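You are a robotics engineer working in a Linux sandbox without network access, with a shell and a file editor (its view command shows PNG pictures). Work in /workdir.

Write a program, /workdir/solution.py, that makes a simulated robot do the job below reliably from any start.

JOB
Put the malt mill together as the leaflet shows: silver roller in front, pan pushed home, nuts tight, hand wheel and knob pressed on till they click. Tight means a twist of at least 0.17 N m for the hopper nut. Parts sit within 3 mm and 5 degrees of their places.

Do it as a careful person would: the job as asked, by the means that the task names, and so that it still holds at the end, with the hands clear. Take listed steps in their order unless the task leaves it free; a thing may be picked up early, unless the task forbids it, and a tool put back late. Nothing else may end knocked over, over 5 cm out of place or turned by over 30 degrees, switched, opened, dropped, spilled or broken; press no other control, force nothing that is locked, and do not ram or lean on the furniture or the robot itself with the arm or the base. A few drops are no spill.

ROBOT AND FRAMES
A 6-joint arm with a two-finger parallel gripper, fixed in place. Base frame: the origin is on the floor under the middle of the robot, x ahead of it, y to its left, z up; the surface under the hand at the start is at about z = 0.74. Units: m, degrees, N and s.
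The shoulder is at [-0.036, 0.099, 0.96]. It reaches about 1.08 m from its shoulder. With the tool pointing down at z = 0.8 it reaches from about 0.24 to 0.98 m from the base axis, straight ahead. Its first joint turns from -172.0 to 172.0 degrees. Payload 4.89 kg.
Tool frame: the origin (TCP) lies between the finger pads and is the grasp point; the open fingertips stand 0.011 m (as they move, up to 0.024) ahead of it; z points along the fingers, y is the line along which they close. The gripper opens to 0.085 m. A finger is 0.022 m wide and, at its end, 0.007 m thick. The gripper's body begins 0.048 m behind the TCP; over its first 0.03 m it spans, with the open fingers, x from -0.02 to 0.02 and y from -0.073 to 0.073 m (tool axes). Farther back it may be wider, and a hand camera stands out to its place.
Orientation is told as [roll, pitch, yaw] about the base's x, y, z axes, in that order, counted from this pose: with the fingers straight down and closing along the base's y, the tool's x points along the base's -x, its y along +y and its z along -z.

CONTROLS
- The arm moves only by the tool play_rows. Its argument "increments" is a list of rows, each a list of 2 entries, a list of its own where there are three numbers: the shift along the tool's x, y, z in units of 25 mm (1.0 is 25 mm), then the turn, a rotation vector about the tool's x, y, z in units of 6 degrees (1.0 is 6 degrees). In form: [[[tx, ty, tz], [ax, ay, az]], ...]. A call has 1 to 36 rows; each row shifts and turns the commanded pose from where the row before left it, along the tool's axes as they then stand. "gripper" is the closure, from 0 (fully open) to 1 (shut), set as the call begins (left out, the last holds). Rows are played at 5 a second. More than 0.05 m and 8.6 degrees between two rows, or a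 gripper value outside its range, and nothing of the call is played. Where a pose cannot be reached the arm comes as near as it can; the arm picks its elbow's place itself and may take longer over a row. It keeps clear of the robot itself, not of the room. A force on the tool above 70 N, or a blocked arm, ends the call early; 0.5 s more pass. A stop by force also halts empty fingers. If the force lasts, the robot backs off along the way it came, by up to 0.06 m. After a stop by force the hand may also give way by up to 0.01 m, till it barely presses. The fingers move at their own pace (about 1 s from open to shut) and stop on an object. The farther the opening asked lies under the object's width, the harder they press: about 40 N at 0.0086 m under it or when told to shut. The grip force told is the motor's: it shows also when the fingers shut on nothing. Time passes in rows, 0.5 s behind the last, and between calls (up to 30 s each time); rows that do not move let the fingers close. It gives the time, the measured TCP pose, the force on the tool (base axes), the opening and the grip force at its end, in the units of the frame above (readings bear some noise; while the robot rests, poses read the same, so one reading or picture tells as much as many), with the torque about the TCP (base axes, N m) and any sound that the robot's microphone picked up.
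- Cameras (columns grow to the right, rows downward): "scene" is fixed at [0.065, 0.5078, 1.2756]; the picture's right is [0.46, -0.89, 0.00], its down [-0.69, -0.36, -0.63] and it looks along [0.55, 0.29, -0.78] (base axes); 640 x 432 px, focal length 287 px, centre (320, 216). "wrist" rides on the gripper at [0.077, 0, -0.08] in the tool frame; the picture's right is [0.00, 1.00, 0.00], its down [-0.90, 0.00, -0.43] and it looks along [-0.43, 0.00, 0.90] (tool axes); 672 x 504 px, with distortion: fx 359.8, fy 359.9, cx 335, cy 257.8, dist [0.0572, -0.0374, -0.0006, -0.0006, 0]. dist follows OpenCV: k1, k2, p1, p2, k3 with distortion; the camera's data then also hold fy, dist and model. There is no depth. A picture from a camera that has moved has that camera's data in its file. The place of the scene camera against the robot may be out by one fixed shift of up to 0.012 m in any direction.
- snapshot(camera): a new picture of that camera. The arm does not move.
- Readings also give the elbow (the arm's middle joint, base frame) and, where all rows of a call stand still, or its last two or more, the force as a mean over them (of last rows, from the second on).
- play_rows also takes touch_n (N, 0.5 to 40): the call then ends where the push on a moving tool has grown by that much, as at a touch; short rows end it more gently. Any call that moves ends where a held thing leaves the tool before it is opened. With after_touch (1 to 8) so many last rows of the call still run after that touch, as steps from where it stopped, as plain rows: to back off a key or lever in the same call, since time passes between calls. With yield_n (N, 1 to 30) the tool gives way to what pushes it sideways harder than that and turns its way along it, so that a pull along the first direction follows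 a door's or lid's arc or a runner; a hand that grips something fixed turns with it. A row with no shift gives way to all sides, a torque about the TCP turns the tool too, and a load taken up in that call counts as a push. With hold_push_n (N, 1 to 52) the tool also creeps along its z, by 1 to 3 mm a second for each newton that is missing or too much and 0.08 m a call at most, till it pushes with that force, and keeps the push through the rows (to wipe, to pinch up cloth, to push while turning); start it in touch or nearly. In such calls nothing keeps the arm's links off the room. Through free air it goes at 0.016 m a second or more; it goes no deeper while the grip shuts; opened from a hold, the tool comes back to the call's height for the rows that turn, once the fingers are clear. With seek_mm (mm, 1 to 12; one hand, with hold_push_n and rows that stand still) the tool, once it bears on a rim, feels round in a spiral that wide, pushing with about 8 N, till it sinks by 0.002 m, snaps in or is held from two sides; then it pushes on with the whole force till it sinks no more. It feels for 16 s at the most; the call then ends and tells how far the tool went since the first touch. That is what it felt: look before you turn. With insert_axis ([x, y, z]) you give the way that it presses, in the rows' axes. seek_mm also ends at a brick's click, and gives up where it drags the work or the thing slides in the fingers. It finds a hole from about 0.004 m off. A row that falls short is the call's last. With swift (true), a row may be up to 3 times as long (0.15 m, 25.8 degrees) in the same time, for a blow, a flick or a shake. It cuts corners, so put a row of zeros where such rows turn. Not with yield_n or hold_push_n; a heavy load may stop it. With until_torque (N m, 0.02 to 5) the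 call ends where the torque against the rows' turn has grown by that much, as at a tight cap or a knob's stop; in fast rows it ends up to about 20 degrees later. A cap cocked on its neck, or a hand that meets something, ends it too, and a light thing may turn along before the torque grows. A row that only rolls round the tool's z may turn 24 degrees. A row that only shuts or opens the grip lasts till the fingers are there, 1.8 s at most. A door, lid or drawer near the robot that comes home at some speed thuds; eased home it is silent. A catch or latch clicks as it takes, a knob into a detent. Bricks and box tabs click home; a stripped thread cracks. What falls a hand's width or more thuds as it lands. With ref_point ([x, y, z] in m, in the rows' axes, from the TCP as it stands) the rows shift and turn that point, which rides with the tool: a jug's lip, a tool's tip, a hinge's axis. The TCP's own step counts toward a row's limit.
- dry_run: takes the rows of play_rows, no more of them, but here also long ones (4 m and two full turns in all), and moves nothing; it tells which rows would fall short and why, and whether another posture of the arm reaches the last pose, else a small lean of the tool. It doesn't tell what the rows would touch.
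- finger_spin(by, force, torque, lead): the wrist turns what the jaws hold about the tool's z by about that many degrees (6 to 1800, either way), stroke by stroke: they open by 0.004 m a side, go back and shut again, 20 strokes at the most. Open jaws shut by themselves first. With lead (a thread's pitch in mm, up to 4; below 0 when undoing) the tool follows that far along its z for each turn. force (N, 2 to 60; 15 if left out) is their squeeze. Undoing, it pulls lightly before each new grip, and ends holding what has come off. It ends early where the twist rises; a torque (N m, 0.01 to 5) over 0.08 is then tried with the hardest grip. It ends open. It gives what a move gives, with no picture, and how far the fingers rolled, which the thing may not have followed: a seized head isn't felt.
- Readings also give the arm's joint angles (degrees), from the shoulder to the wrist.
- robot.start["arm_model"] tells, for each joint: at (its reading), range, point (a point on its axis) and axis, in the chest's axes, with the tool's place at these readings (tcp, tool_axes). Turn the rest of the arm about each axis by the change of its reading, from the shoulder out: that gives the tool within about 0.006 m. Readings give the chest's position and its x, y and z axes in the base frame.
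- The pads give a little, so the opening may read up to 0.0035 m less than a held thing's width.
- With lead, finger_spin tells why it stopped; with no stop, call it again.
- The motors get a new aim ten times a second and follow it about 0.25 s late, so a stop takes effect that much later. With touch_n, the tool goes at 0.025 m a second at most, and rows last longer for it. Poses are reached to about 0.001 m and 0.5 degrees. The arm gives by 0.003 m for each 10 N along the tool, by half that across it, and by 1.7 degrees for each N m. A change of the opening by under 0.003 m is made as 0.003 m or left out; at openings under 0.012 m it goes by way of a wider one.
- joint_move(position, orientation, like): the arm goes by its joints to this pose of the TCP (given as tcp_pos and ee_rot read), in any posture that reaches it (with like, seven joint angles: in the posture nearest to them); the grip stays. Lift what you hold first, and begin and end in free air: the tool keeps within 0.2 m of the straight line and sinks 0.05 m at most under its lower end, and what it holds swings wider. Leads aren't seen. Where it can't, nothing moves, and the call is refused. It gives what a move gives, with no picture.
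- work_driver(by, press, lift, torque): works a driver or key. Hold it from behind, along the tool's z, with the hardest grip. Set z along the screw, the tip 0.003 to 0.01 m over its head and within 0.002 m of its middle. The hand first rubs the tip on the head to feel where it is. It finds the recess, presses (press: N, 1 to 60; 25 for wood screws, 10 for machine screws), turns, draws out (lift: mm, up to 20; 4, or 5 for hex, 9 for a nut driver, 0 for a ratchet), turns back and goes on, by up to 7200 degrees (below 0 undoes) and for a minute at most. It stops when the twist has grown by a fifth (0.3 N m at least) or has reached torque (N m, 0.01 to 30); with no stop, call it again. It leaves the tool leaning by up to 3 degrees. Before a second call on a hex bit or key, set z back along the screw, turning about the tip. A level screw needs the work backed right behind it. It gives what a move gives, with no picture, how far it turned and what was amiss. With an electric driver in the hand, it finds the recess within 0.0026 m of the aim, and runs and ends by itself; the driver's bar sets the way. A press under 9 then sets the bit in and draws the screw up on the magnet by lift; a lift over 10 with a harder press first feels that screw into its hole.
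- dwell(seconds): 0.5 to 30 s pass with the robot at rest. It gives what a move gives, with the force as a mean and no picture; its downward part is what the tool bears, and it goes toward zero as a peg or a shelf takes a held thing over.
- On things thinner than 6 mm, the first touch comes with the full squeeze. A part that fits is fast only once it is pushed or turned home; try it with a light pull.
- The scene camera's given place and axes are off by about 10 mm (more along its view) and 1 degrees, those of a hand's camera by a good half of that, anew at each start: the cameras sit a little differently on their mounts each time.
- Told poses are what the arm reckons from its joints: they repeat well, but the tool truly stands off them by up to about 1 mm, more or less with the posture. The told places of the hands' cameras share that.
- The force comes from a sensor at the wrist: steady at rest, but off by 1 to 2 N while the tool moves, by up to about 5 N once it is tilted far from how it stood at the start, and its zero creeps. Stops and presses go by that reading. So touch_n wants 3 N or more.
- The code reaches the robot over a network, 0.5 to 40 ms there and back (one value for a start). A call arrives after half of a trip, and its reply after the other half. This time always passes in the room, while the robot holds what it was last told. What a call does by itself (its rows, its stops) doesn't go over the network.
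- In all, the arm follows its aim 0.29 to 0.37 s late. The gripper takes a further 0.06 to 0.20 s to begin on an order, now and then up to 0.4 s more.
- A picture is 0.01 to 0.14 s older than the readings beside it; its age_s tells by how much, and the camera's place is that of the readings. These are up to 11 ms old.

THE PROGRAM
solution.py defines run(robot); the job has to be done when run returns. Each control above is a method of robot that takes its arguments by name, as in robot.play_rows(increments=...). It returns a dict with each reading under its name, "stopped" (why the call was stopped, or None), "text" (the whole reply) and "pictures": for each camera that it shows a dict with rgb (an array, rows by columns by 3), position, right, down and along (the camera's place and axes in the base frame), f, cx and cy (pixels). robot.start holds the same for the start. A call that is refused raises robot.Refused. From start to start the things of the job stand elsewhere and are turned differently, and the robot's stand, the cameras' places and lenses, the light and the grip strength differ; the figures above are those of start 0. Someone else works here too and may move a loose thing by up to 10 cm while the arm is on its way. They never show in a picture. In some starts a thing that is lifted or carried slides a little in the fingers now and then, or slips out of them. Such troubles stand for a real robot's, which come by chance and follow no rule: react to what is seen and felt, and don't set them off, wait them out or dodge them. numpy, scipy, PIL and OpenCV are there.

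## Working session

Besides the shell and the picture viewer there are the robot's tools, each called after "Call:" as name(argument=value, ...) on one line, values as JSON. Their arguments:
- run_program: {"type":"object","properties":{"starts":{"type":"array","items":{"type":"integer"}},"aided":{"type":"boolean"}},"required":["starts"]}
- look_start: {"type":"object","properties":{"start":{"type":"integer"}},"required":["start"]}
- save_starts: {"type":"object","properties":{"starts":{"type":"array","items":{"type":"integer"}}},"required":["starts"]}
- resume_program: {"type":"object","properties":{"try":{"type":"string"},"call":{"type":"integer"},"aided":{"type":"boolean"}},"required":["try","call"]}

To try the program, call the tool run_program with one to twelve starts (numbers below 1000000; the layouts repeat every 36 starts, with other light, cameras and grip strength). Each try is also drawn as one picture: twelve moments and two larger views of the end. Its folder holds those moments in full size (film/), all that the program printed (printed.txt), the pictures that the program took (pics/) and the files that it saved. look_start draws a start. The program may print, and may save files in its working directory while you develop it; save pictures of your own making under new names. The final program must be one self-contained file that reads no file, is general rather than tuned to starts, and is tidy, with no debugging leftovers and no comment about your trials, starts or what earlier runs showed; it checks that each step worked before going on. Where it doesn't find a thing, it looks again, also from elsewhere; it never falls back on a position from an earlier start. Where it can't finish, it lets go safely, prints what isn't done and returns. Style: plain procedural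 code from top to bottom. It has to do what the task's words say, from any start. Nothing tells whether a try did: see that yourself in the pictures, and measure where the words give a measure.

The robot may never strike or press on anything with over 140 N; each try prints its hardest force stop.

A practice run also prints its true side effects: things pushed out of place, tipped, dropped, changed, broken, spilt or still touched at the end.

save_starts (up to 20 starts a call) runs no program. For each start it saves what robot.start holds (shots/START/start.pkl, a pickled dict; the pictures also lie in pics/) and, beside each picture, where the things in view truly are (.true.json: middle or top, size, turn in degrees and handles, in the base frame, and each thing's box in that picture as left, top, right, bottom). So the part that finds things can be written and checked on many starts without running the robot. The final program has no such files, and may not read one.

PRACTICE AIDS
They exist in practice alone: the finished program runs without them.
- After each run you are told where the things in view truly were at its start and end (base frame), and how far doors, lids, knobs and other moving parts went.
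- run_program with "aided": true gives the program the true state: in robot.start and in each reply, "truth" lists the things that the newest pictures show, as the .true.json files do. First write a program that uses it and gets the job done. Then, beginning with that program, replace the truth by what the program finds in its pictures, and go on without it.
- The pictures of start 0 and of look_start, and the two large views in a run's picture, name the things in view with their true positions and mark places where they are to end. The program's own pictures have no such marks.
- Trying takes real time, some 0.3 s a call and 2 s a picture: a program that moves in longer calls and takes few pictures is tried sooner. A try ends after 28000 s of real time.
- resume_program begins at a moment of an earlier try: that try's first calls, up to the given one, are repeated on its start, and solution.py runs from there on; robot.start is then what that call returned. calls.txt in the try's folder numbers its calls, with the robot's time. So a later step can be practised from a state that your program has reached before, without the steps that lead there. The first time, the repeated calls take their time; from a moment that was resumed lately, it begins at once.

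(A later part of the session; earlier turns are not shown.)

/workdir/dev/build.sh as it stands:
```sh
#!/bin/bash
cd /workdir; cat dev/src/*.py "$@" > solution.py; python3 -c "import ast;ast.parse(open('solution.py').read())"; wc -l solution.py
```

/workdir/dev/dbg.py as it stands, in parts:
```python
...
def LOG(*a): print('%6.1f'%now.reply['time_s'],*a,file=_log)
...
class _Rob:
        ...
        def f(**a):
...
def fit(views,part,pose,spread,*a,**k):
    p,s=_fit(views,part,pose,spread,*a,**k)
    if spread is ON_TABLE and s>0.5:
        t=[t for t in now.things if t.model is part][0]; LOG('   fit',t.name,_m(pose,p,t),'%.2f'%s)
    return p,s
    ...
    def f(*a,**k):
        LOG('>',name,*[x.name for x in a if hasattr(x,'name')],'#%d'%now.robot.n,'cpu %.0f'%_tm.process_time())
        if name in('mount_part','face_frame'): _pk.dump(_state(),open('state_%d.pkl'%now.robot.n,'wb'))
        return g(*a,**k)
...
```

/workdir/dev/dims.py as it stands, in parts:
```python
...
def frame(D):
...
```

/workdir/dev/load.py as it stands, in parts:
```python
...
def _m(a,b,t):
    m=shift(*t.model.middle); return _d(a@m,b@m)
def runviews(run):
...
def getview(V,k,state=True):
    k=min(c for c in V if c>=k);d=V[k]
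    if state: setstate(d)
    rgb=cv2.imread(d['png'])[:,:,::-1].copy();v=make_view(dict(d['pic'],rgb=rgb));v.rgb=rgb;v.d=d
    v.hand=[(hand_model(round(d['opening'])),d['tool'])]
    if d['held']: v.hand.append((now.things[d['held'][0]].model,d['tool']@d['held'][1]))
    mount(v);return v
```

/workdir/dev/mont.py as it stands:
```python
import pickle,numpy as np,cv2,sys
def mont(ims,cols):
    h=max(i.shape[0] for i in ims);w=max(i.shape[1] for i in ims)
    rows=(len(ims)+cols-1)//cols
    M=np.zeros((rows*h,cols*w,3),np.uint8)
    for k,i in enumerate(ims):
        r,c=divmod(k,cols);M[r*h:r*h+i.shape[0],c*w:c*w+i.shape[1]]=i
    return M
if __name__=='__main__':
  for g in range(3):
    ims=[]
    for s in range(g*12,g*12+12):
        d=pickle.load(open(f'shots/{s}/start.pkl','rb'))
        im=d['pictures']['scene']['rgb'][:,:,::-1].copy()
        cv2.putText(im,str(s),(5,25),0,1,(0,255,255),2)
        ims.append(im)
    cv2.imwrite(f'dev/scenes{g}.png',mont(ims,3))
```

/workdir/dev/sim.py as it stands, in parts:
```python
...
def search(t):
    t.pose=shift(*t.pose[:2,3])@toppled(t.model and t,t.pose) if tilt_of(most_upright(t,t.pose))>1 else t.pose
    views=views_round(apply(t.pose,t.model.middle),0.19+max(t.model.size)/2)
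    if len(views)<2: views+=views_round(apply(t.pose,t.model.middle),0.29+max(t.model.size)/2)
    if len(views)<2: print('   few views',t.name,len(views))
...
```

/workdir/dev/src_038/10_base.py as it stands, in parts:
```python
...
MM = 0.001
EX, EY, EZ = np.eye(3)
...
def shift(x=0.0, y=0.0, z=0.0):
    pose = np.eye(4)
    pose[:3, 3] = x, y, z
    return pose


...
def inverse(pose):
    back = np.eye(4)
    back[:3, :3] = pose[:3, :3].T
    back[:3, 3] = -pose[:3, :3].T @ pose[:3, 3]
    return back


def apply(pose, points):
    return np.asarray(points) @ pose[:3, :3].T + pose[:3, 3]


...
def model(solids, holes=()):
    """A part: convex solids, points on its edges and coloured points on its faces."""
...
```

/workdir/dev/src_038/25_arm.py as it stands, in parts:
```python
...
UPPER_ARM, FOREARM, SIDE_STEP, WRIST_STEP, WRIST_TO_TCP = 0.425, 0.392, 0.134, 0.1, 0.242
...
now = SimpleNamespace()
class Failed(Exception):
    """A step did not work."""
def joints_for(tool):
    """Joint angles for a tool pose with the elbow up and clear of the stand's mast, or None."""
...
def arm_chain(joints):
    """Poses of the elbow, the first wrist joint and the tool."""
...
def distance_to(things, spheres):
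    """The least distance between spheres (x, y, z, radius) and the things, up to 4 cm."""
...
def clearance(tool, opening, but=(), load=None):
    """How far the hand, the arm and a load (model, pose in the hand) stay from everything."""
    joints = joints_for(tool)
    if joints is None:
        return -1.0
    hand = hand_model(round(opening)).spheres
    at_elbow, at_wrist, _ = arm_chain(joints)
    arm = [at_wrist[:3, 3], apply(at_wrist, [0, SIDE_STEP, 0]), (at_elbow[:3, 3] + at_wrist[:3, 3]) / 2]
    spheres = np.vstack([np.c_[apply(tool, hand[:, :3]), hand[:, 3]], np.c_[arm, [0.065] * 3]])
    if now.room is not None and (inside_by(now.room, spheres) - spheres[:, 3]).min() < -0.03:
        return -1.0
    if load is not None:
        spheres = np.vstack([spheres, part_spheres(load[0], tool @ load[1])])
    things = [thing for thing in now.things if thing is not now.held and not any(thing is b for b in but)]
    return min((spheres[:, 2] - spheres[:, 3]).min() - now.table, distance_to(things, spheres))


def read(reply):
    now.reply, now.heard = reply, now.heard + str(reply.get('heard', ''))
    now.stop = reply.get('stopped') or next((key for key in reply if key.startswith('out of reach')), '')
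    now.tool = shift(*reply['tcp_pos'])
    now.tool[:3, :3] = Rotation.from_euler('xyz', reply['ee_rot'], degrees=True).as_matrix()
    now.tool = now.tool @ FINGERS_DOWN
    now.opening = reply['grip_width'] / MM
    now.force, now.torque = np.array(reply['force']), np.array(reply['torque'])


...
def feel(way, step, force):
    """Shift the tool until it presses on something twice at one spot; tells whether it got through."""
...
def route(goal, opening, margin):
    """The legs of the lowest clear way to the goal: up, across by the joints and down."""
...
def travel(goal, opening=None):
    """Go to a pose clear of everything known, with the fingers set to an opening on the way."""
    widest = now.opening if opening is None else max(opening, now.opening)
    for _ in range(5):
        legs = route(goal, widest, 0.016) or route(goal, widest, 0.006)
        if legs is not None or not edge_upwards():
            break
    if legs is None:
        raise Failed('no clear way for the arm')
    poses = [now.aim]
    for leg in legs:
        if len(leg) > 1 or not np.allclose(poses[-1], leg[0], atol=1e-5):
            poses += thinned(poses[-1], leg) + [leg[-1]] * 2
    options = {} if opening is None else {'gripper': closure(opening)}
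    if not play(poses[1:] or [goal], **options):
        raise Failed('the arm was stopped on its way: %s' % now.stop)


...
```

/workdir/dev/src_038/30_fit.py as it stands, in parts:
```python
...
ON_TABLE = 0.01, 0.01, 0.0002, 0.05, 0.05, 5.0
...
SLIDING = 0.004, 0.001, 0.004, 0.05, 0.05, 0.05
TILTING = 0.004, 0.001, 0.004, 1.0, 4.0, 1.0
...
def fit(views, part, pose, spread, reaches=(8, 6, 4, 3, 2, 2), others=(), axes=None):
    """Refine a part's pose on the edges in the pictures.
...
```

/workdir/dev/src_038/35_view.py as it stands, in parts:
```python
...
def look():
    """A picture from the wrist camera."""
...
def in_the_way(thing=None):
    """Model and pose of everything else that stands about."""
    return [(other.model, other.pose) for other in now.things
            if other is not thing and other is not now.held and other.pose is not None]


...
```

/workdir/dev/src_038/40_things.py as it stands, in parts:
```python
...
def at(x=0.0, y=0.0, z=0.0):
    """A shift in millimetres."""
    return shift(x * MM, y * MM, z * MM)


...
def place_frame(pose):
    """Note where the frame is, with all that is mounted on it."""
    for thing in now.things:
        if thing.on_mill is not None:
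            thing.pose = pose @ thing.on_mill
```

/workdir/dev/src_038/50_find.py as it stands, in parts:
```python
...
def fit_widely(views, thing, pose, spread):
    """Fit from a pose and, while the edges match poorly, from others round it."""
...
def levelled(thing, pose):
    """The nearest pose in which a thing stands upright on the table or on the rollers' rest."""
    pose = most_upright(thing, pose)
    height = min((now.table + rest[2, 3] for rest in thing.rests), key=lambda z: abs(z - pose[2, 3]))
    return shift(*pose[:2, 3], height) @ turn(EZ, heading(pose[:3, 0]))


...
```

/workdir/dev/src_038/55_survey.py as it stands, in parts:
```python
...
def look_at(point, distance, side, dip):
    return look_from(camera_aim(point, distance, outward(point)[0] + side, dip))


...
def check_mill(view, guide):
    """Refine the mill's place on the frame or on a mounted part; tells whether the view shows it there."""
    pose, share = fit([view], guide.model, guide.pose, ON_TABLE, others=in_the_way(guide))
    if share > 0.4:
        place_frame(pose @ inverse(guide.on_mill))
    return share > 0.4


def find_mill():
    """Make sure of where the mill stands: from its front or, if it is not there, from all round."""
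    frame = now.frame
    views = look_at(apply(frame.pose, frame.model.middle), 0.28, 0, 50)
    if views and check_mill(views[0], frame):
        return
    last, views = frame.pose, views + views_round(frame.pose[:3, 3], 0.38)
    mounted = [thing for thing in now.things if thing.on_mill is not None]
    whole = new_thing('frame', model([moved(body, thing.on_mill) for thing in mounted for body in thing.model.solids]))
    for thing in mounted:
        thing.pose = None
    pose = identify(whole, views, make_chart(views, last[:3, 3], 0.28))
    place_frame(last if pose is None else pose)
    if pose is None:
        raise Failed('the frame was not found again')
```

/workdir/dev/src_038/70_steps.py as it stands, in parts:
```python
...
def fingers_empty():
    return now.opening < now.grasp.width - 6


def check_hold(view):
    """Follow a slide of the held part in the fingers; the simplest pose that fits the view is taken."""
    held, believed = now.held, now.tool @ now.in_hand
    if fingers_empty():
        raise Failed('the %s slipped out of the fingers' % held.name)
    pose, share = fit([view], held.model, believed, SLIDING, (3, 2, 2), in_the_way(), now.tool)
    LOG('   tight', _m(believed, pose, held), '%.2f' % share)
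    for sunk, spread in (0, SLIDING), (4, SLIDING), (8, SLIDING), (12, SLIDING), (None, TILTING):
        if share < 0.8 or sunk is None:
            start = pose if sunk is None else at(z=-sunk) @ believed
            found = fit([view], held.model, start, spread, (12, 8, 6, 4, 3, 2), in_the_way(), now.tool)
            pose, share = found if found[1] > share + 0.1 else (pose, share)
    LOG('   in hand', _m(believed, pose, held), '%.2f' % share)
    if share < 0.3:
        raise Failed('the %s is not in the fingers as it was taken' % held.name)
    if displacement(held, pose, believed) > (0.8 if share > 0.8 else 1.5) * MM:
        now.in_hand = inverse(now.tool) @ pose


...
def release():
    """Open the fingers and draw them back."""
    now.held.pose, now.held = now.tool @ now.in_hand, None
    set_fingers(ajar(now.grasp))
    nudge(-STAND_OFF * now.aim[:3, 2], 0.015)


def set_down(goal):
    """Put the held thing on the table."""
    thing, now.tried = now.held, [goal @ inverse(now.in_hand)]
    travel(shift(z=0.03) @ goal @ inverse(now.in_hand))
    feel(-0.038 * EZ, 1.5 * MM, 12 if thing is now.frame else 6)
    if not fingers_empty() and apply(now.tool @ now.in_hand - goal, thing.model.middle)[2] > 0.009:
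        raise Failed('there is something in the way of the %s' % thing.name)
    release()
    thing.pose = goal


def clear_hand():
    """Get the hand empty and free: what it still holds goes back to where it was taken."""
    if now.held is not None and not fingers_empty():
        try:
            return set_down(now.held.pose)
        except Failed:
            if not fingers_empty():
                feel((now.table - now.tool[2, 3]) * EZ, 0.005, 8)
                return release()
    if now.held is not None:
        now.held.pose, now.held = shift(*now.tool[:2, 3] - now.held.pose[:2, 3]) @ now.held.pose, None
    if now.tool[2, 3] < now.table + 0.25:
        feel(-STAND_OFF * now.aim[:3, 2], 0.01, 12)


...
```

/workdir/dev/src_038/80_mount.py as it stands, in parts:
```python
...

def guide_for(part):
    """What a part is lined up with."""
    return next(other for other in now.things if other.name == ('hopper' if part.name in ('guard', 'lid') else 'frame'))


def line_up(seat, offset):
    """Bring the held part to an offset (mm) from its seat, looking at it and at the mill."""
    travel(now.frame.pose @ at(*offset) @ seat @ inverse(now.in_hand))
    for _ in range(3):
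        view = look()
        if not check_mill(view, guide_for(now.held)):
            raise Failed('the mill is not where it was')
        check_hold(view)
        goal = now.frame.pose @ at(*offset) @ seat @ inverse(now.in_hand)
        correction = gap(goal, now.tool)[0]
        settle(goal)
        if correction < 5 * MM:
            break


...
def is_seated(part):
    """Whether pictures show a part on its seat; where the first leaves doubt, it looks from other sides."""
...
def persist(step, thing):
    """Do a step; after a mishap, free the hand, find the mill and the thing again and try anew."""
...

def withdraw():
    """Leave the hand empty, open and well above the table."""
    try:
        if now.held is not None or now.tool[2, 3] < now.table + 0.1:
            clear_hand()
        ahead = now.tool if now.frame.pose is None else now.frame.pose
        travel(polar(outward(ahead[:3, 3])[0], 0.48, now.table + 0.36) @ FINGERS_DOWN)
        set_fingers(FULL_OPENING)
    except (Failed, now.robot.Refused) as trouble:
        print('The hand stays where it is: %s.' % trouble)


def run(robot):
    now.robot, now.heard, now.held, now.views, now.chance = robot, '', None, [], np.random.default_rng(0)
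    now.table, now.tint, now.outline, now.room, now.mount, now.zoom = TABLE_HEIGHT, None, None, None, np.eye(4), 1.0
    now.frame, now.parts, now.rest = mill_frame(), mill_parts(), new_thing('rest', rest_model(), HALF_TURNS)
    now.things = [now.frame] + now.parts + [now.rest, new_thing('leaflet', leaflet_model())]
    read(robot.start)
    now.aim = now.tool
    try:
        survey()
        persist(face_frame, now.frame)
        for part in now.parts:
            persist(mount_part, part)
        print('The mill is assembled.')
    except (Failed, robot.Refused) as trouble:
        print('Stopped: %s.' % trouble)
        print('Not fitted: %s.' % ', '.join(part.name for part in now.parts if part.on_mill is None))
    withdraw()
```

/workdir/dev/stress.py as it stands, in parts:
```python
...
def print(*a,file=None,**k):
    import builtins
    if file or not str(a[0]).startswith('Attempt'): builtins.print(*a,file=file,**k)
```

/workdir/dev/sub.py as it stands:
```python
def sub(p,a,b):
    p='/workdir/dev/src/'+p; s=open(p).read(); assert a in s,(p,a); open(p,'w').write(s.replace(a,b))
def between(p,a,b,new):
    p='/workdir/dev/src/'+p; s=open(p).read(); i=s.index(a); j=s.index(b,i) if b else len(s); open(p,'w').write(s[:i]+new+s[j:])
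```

```bash
cd /workdir; cat > dev/t17.py <<'E'
exec(open('/workdir/dev/load.py').read())
for run,k in (('038_start80/',41),('038_start82/',62),('038_start82/',40)):
    V=runviews(run); view=getview(V,k); held=now.held; believed=now.tool@now.in_hand
    print(run,k)
    for sunk in 0,4,8,12:
        for spread in SLIDING,TILTING,(0.004,0.002,0.004,3,4,1):
            p,s=fit([view],held.model,at(z=-sunk)@believed,spread,(12,8,6,4,3,2),in_the_way(),now.tool)
            print('  ',sunk,spread[3:],_m(believed,p,held),'%.2f'%s,'low %.1f'%((apply(p,held.model.corners)[:,2].min()-apply(believed,held.model.corners)[:,2].min())/MM))
for run,k in (('038_start78/',544),('038_start78/',540),('035_start63/',500)):
    V=runviews(run); view=getview(V,k)
    tool=now.tool if k!=500 else now.tool@shift(z=0.06)
    j=joints_for(tool); e,w,_=arm_chain(j); print(run,j.round(0),e[:3,3],w[:3,3])
    pts=np.linspace(e[:3,3],w[:3,3],21)
    for t in now.things:
        if t.pose is None: continue
        d=[distance_to([t],np.array([[*p,0.04]]))+0.04 for p in pts]
        if min(d)<0.08: print('  ',t.name,np.round(np.array(d)*1000))
E
python3 dev/t17.py
```

```text
038_start80/ 41
   0 (0.05, 0.05, 0.05) [0.3, -0.3, -0.8, -0.0, -0.0, 0.0] 0.39 low -0.9
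   0 (1.0, 4.0, 1.0) [0.9, 0.0, -2.7, -0.3, -2.2, -0.0] 0.50 low -6.1
   0 (3, 4, 1) [0.9, 0.0, -2.7, -0.3, -2.2, -0.0] 0.50 low -6.1
   4 (0.05, 0.05, 0.05) [0.3, -0.2, -4.6, -0.1, -0.0, 0.0] 0.36 low -4.7
   4 (1.0, 4.0, 1.0) [1.2, 0.1, -6.7, -0.3, -2.4, 0.1] 0.55 low -10.3
   4 (3, 4, 1) [1.2, 0.1, -6.7, -0.3, -2.4, 0.1] 0.54 low -10.4
   8 (0.05, 0.05, 0.05) [0.1, -0.0, -8.2, -0.1, -0.0, 0.0] 0.46 low -8.3
   8 (1.0, 4.0, 1.0) [1.6, 0.0, -10.5, -0.1, -2.7, 0.1] 0.73 low -14.3
   8 (3, 4, 1) [1.6, 0.0, -10.5, -0.1, -2.7, 0.1] 0.73 low -14.4
   12 (0.05, 0.05, 0.05) [0.4, -0.1, -11.3, -0.0, -0.0, 0.0] 0.38 low -11.4
   12 (1.0, 4.0, 1.0) [1.3, 0.1, -11.1, -0.2, -2.2, 0.0] 0.51 low -14.3
   12 (3, 4, 1) [1.3, 0.1, -11.0, -0.2, -2.2, 0.0] 0.52 low -14.3
038_start82/ 62
   0 (0.05, 0.05, 0.05) [0.7, 1.7, -1.1, 0.0, -0.0, 0.0] 0.29 low -1.1
   0 (1.0, 4.0, 1.0) [-0.2, 0.6, -0.9, 1.1, 1.4, 0.1] 0.35 low -4.1
   0 (3, 4, 1) [-0.2, 0.5, -0.9, 1.1, 1.5, 0.1] 0.35 low -4.3
   4 (0.05, 0.05, 0.05) [1.1, 1.8, -6.1, 0.0, 0.0, 0.0] 0.29 low -6.1
   4 (1.0, 4.0, 1.0) [-0.3, 0.6, -5.8, 1.1, 1.5, 0.1] 0.35 low -9.2
   4 (3, 4, 1) [-0.4, 0.6, -5.9, 1.1, 1.6, 0.1] 0.34 low -9.4
   8 (0.05, 0.05, 0.05) [0.7, 1.8, -10.2, 0.0, -0.0, 0.0] 0.31 low -10.2
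   8 (1.0, 4.0, 1.0) [-0.2, 0.9, -9.7, 0.9, 1.4, 0.1] 0.36 low -12.7
   8 (3, 4, 1) [-0.3, 0.8, -9.7, 0.9, 1.5, 0.1] 0.36 low -12.9
   12 (0.05, 0.05, 0.05) [-0.1, 1.8, -15.2, 0.0, 0.0, 0.0] 0.33 low -15.2
   12 (1.0, 4.0, 1.0) [-1.5, 0.6, -14.9, 1.2, 2.0, 0.1] 0.42 low -19.2
   12 (3, 4, 1) [-1.6, 0.6, -15.1, 1.2, 2.2, 0.1] 0.42 low -19.5
038_start82/ 40
   0 (0.05, 0.05, 0.05) [0.0, 0.2, -0.8, 0.1, -0.1, -0.0] 0.62 low -1.1
   0 (1.0, 4.0, 1.0) [0.5, 0.1, -1.4, 0.2, -1.0, 0.0] 0.82 low -3.1
   0 (3, 4, 1) [0.5, 0.1, -1.4, 0.2, -1.0, 0.0] 0.82 low -3.1
   4 (0.05, 0.05, 0.05) [0.0, 0.2, -0.8, 0.1, -0.1, -0.0] 0.61 low -1.1
   4 (1.0, 4.0, 1.0) [0.5, 0.1, -1.4, 0.2, -1.0, 0.0] 0.82 low -3.1
   4 (3, 4, 1) [0.5, 0.1, -1.4, 0.2, -1.0, -0.0] 0.82 low -3.1
   8 (0.05, 0.05, 0.05) [-0.1, 0.2, -5.9, 0.0, -0.0, -0.0] 0.41 low -6.0
   8 (1.0, 4.0, 1.0) [0.7, 0.2, -6.5, 0.1, -1.2, -0.0] 0.46 low -8.3
   8 (3, 4, 1) [0.7, 0.2, -6.6, 0.1, -1.2, -0.0] 0.47 low -8.5
   12 (0.05, 0.05, 0.05) [0.0, 0.2, -11.9, 0.1, -0.0, -0.0] 0.36 low -12.0
   12 (1.0, 4.0, 1.0) [0.8, 0.2, -11.4, 0.1, -1.5, -0.0] 0.46 low -13.6
   12 (3, 4, 1) [0.8, 0.2, -11.5, 0.1, -1.6, -0.0] 0.46 low -13.8
038_start78/ [66. 73. 35. 93. 47. 69.] [0.223 0.372 1.086] [0.373 0.714 0.969]
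   hopper [80. 80. 80. 80. 80. 80. 80. 80. 80. 80. 80. 80. 80. 79. 74. 70. 65. 61. 61. 67. 78.]
   lid [80. 80. 80. 80. 80. 80. 80. 80. 80. 80. 80. 80. 80. 74. 68. 67. 62. 58. 58. 65. 76.]
038_start78/ [63. 71. 30. 84. 48. 65.] [0.241 0.359 1.097] [0.413 0.703 1.019]
035_start63/ [ 64.  69.  46. 113.  45.  87.] [0.234 0.356 1.113] [0.39  0.677 0.951]
   hopper [80. 80. 80. 80. 80. 80. 80. 80. 80. 80. 80. 80. 80. 73. 65. 56. 49. 45. 50. 61. 75.]
   guard [80. 80. 80. 80. 80. 80. 80. 80. 80. 80. 80. 80. 80. 80. 75. 74. 77. 73. 75. 80. 80.]
   lid [80. 80. 80. 80. 80. 80. 80. 80. 80. 80. 80. 72. 60. 52. 46. 50. 46. 42. 47. 58. 73.]
```

```bash
cd /workdir; for n in frame hopper; do echo $n; cat runs/03[578]_start*/log.txt | grep "  fit $n" | awk '{print $NF}' | sort -n | awk '{a[NR]=$1} END{for(p=0;p<=10;p++) printf "%s ", a[int(1+(NR-1)*p*p/400)]; print "| med",a[int(NR/2)], NR}'; done; grep -c 'not where it was' runs/03[578]_start*/log.txt | grep -v ':0'; sed -n 93,100p runs/038_start82/log.txt | cut -c1-150; cat > dev/t17.py <<'E'
exec(open('/workdir/dev/load.py').read())
for run,k in (('038_start82/',53),('038_start82/',56),('038_start80/',57),('038_start82/',72)):
    V=runviews(run); view=getview(V,k); f=now.frame
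    p,s=fit([view],f.model,f.pose,ON_TABLE,others=in_the_way(f)); print(run,view.d['calls'],_m(f.pose,p,f),s)
    t=time.time();p,s=fit_widely([view],f,f.pose,ON_TABLE); print('   widely',_m(f.pose,p,f),s,time.time()-t)
E
python3 dev/t17.py
```

```text
frame
0.50 0.71 0.72 0.75 0.76 0.78 0.80 0.81 0.82 0.83 0.83 | med 0.87 828
hopper
0.63 0.65 0.67 0.71 0.73 0.75 0.76 0.78 0.78 0.79 0.79 | med 0.82 418
runs/035_start48/log.txt:1
runs/035_start63/log.txt:1
runs/037_start102/log.txt:1
runs/038_start75/log.txt:1
 112.1 > find_mill #51 cpu 31
 116.4 #54 look
 116.4 > face_frame frame #54 cpu 31
 116.4 > take #54 cpu 31
 119.8 #56 look
 119.8       odd frame [0.34, 0.16]
 126.1 #58 10 {'touch_n': 8.0} F [0.1, -0.4, 0.5] w 68.4  
 126.1 #59 look
038_start82/ 54 [2.4, -0.1, -0.0, 0.0, 0.0, -0.0] 0.410688140556369
   widely [2.4, -0.1, -0.0, 0.0, 0.0, -0.0] 0.410688140556369 1.8345897197723389
038_start82/ 56 [0.3, -0.0, -0.1, -0.0, 0.0, 0.0] 0.41338221814848763
   widely [0.3, -0.0, -0.1, -0.0, 0.0, 0.0] 0.41338221814848763 1.6463799476623535
038_start80/ 57 [-0.3, 0.5, 0.0, -0.0, 0.0, 0.1] 0.34578696343402227
   widely [-0.3, 0.5, 0.0, -0.0, 0.0, 0.1] 0.34578696343402227 1.746732473373413
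038_start82/ 72 [-2.4, 0.8, 0.0, 0.0, 0.0, -0.5] 0.24064563462949376
   widely [-2.4, 0.8, 0.0, 0.0, 0.0, -0.5] 0.24064563462949376 1.8650531768798828
```

```bash
cd /workdir; cat > /tmp/p.py <<'E'
exec(open('dev/sub.py').read())
sub('25_arm.py',"""    arm = [at_wrist[:3, 3], apply(at_wrist, [0, SIDE_STEP, 0]), (at_elbow[:3, 3] + at_wrist[:3, 3]) / 2]
    spheres = np.vstack([np.c_[apply(tool, hand[:, :3]), hand[:, 3]], np.c_[arm, [0.065] * 3]])
""","""    forearm = np.linspace(at_wrist[:3, 3], at_elbow[:3, 3], 10)[:7]
    wrist = apply(at_wrist, [(0, SIDE_STEP / 2, 0), (0, SIDE_STEP, 0), (WRIST_STEP / 2, SIDE_STEP, 0)])
    spheres = np.vstack([np.c_[apply(tool, hand[:, :3]), hand[:, 3]], np.c_[forearm, [0.072] * 7],
                         np.c_[wrist, [0.065] * 3]])
""")
sub('25_arm.py',"""    now.stop = reply.get('stopped') or next((key for key in reply if key.startswith('out of reach')), '')
""","""    now.stop = reply.get('stopped') or next((key for key in reply if 'out of reach' in key or 'leant on' in key), '')
""")
between('70_steps.py',"    for sunk, spread in (0, SLIDING)","    LOG('   in hand'","""    for spread in SLIDING, TILTING:
        for sunk in (0, 4, 8, 12) if share < 0.9 else ():
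            start = at(z=-sunk) @ believed if sunk else pose
            found = fit([view], held.model, start, spread, (12, 8, 6, 4, 3, 2), in_the_way(), now.tool)
            pose, share = found if found[1] > share + 0.1 else (pose, share)
""")
between('70_steps.py',"def set_down(goal):","def clear_hand","""def stands_high(goal):
    \"\"\"Whether the held thing's lowest point is well above where it would be at a goal pose.\"\"\"
    actual, wanted = (apply(pose, now.held.model.corners)[:, 2].min() for pose in (now.tool @ now.in_hand, goal))
    return not fingers_empty() and actual > wanted + 0.008


def set_down(goal):
    \"\"\"Put the held thing on the table.\"\"\"
    thing, now.tried = now.held, [goal @ inverse(now.in_hand)]
    travel(shift(z=0.03) @ goal @ inverse(now.in_hand))
    feel(-0.038 * EZ, 1.5 * MM, 24 if thing is now.frame else 6)
    if stands_high(goal):
        check_hold(look())
    if stands_high(goal):
        raise Failed('there is something in the way of the %s' % thing.name)
    release()
    thing.pose = goal


""")
sub('55_survey.py',"""    if share > 0.4:
        place_frame(pose @ inverse(guide.on_mill))
    return share > 0.4""","""    if share > 0.5:
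        place_frame(pose @ inverse(guide.on_mill))
    return share > 0.5""")
sub('55_survey.py',"""    frame = now.frame
    views = look_at(apply(frame.pose, frame.model.middle), 0.28, 0, 50)""","""    frame = now.frame
    place_frame(levelled(frame, frame.pose))
    views = look_at(apply(frame.pose, frame.model.middle), 0.28, 0, 50)""")
E
cat dev/sub.py; python3 /tmp/p.py; sed -i 's/t=\[t for t in now.things if t.model is part\]\[0\]; LOG/t=([t for t in now.things if t.model is part]+[now.frame])[0]; LOG/' dev/dbg.py; sed -n 8,32p dev/src/70_steps.py; grep -n 'out of reach' runs/03*/log.txt | head -3 | cut -c1-300
```

```text
def sub(p,a,b):
    p='/workdir/dev/src/'+p; s=open(p).read(); assert a in s,(p,a); open(p,'w').write(s.replace(a,b))
def between(p,a,b,new):
    p='/workdir/dev/src/'+p; s=open(p).read(); i=s.index(a); j=s.index(b,i) if b else len(s); open(p,'w').write(s[:i]+new+s[j:])

def check_hold(view):
    """Follow a slide of the held part in the fingers; the simplest pose that fits the view is taken."""
    held, believed = now.held, now.tool @ now.in_hand
    if fingers_empty():
        raise Failed('the %s slipped out of the fingers' % held.name)
    pose, share = fit([view], held.model, believed, SLIDING, (3, 2, 2), in_the_way(), now.tool)
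    LOG('   tight', _m(believed, pose, held), '%.2f' % share)
    for spread in SLIDING, TILTING:
        for sunk in (0, 4, 8, 12) if share < 0.9 else ():
            start = at(z=-sunk) @ believed if sunk else pose
            found = fit([view], held.model, start, spread, (12, 8, 6, 4, 3, 2), in_the_way(), now.tool)
            pose, share = found if found[1] > share + 0.1 else (pose, share)
    LOG('   in hand', _m(believed, pose, held), '%.2f' % share)
    if share < 0.3:
        raise Failed('the %s is not in the fingers as it was taken' % held.name)
    if displacement(held, pose, believed) > (0.8 if share > 0.8 else 1.5) * MM:
        now.in_hand = inverse(now.tool) @ pose


def squeezed(in_hand, grasp):
    """A part's pose in the hand once the pads have centred it and laid it flat."""
    miss = in_hand @ grasp.square
    return shift(miss[0, 3], 0, miss[2, 3]) @ turn(EY, rotation_vector(miss)[1]) @ inverse(grasp.square)

runs/030_start10/log.txt:317: 913.9 #485 8 {'touch_n': 12.0} F [-1.3, -0.7, -1.7] w 18.0  {'out of reach, approached as far as the arm can': 'row 8 (row 8: joint 3 at its end (1 is at the shoulder); short by 0.01 m and 0.0 degrees)'}
runs/031_start14/log.txt:1407:1434.4 #553 7 {'touch_n': 12.0} F [-0.4, 0.3, -0.4] w 85.2  {'out of reach, approached as far as the arm can': 'row 6 (row 6: joint 3 at its end (1 is at the shoulder); short by 0.011 m and 0.0 degrees)'}
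runs/031_start17/log.txt:1013:1646.9 #819 8 {'touch_n': 12.0} F [-0.5, -1.6, 0.5] w 18.0  {'out of reach, approached as far as the arm can': 'row 6 (row 6: joint 3 at its end (1 is at the shoulder); short by 0.009 m and 0.0 degrees)'}
```

```bash
cd /workdir; cat > /tmp/p.py <<'E'
exec(open('dev/sub.py').read())
sub('25_arm.py',"""    for _ in range(5):
        legs = route(goal, widest, 0.016) or route(goal, widest, 0.006)
""","""    margins = (0.03, 0.016, 0.006) if now.held is now.frame else (0.016, 0.006)
    for _ in range(5):
        legs = next(filter(None, (route(goal, widest, margin) for margin in margins)), None)
""")
sub('80_mount.py','''def withdraw():''','''def check_lid():
    """The lid lies loose; if it has not stayed on while the last parts were fitted, put it on again."""
    lid = named('lid')
    look_at(apply(lid.pose, lid.model.middle), 0.22, 0, 65)
    if not is_seated(lid):
        lid.on_mill, lid.pose = None, None
        persist(mount_part, lid)


def withdraw():''')
sub('80_mount.py','''            persist(mount_part, part)
        print(''','''            persist(mount_part, part)
        check_lid()
        print(''')
between('80_mount.py','def guide_for(part):','def line_up','''def named(name):
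    return next(thing for thing in now.things if thing.name == name)


def guide_for(part):
    """What a part is lined up with."""
    return named('hopper' if part.name in ('guard', 'lid') else 'frame')


''')
sub('80_mount.py',"""        lid.on_mill, lid.pose = None, None
        persist""","""        lid.on_mill = None
        search(lid)
        persist""")
E
python3 /tmp/p.py; cat dev/sim.py | head -70; cat dev/simbg.sh dev/simres.sh
```

```text
# offline: the planner on perturbed layouts with ideal sensing. usage: sim.py first last [-v]
exec(open('/workdir/dev/load.py').read())
LAY=L('/workdir/dev/layouts.pkl');VERB='-v' in sys.argv
def rot_outline(o,T):
    n=o[:,:2]@T[:2,:2].T; return np.c_[n,o[:,2]-n@T[:2,3]]
def make(case):
    rng=np.random.default_rng(case);fresh();setstate(LAY[case%36]);now.chance=np.random.default_rng(0)
    h=outward(now.frame.pose[:3,3])[0]
    want=rng.uniform(43,67)*(1 if rng.random()<0.65 else -1)
    T=shift(*SHOULDER)@turn(EZ,want-h)@shift(*-SHOULDER)
    now.outline,now.room=rot_outline(now.outline,T),rot_outline(now.room,T)
    for t in now.things: t.pose=T@t.pose
    for _ in range(2):
      for t in now.things:
        if t.name in('leaflet','rest') or 'roller' in t.name: continue
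        for k in range(200):
            s=0.02 if t is now.frame else 0.05
            p=shift(*t.pose[:3,3]+np.r_[rng.normal(size=2)*s,0])@turn(EZ,rng.uniform(0,360))
            sp=part_spheres(t.model,p);a,r=outward(p[:3,3])
            if distance_to([o for o in now.things if o is not t],sp)>0.02 and inside_by(now.outline,sp).min()>0.012 and 0.4<r<(0.83 if t is now.frame else 1.01) and abs(a)<100: t.pose=p;break
    now.aim=now.tool=polar(want,0.5,1.1)@FINGERS_DOWN;now.opening=85.0;now.stop=''
STAT={}
def play(poses,rest=0,**o):
    for p in poses:
        if joints_for(p) is None and now.strict: STAT['oor']=STAT.get('oor',0)+1
    if poses: now.aim=now.tool=poses[-1]
    if 'gripper' in o: now.opening=85*(1-o['gripper'])
    if now.held is not None and 'gripper' in o: now.opening=max(now.opening,now.grasp.width)
    return True
now.strict=False;now.robot=SimpleNamespace(Refused=KeyError)
def settle(g): play([g])
def look(): return None
def fit(v,m,p,*a,**k): return p,1.0
def fit_widely(v,t,p,s): return p,1.0
def check_hold(v): pass
def odd_share(*a): return 0.5
def check_mill(v,g): return True
_sf=set_fingers
def set_fingers(o):
    now.opening=o
    if getattr(now,'closing',None) is not None and o<now.closing-5: now.opening=now.closing-1
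_take=take
def take(plan):
    now.closing=plan.grasp.width;STAT['takes']=STAT.get('takes',0)+1;LOG('take',plan.thing.name,plan.grasp.width,_r(plan.cost,2));_take(plan);now.closing=None
def search(t):
    t.pose=shift(*t.pose[:2,3])@toppled(t.model and t,t.pose) if tilt_of(most_upright(t,t.pose))>1 else t.pose
    views=views_round(apply(t.pose,t.model.middle),0.19+max(t.model.size)/2)
    if len(views)<2: views+=views_round(apply(t.pose,t.model.middle),0.29+max(t.model.size)/2)
    if len(views)<2: print('   few views',t.name,len(views))
def find_mill():
    place_frame(now.frame.pose);look_at(apply(now.frame.pose,now.frame.model.middle),0.28,0,50)
def slide_in_pan(seat): line_up(seat,(0,-12,112));play([now.frame.pose@seat@inverse(now.in_hand)])
def press_on(seat): insert(seat,-seat[:3,2],22)
def screw_down(seat): insert(seat,-EZ,20)
def insert(seat,d,hover,*a,**k): line_up(seat,-hover*d);play([now.frame.pose@seat@inverse(now.in_hand)])
def is_seated(p): return True
ATTEMPTS=5
if __name__=='__main__':
  import io,contextlib
  ids=[a for a in sys.argv[1:] if a!='-v'];ids=range(int(ids[0]),int(ids[1])) if len(ids)==2 else [int(ids[0])]
  for case in ids:
    make(case);STAT.clear();t0=time.process_time();out=io.StringIO();res='ok'
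    with contextlib.redirect_stdout(sys.stdout if VERB else out):
        try:
            persist(face_frame,now.frame)
            for part in now.parts: persist(mount_part,part)
        except Failed as e: res='FAIL '+str(e)
        withdraw()
    txt=out.getvalue().strip().replace('\n',' ').replace('Attempt ','').replace(' with the','')
    print(case,res,'takes',STAT.get('takes'),'cpu %.0f'%(time.process_time()-t0),'h %.0f r %.2f'%outward(now.frame.pose[:3,3]),txt[:200],flush=True)
#!/bin/bash
# simbg.sh A B : two background workers -> /tmp/sim_*.txt
cd /workdir; pkill -f dev/sim.py; rm -f /tmp/sim_*.txt; M=$(( ($1+$2)/2 ))
OMP_NUM_THREADS=1 nohup nice python3 dev/sim.py $1 $M > /tmp/sim_a.txt 2>&1 &
OMP_NUM_THREADS=1 nohup nice python3 dev/sim.py $M $2 > /tmp/sim_b.txt 2>&1 &
#!/bin/bash
cat /tmp/sim_*.txt | sed -E 's/ *few views [a-z ]+ 1//g' | grep -v ' ok takes [0-9]* cpu [0-9]* h -*[0-9]* r [0-9.]* *$' | cut -c1-${W:-200}; cat /tmp/sim_*.txt | wc -l
```

```bash
cd /workdir; dev/simbg.sh 0 120; sleep 560; dev/simres.sh
```

```text
106
```

```bash
cd /workdir; sleep 90; dev/simres.sh; pkill -f dev/sim.py; dev/build.sh dev/dbg.py; python3 -c "import ast;ast.parse(open('solution.py').read())"
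```

```text
120
2254 solution.py
```

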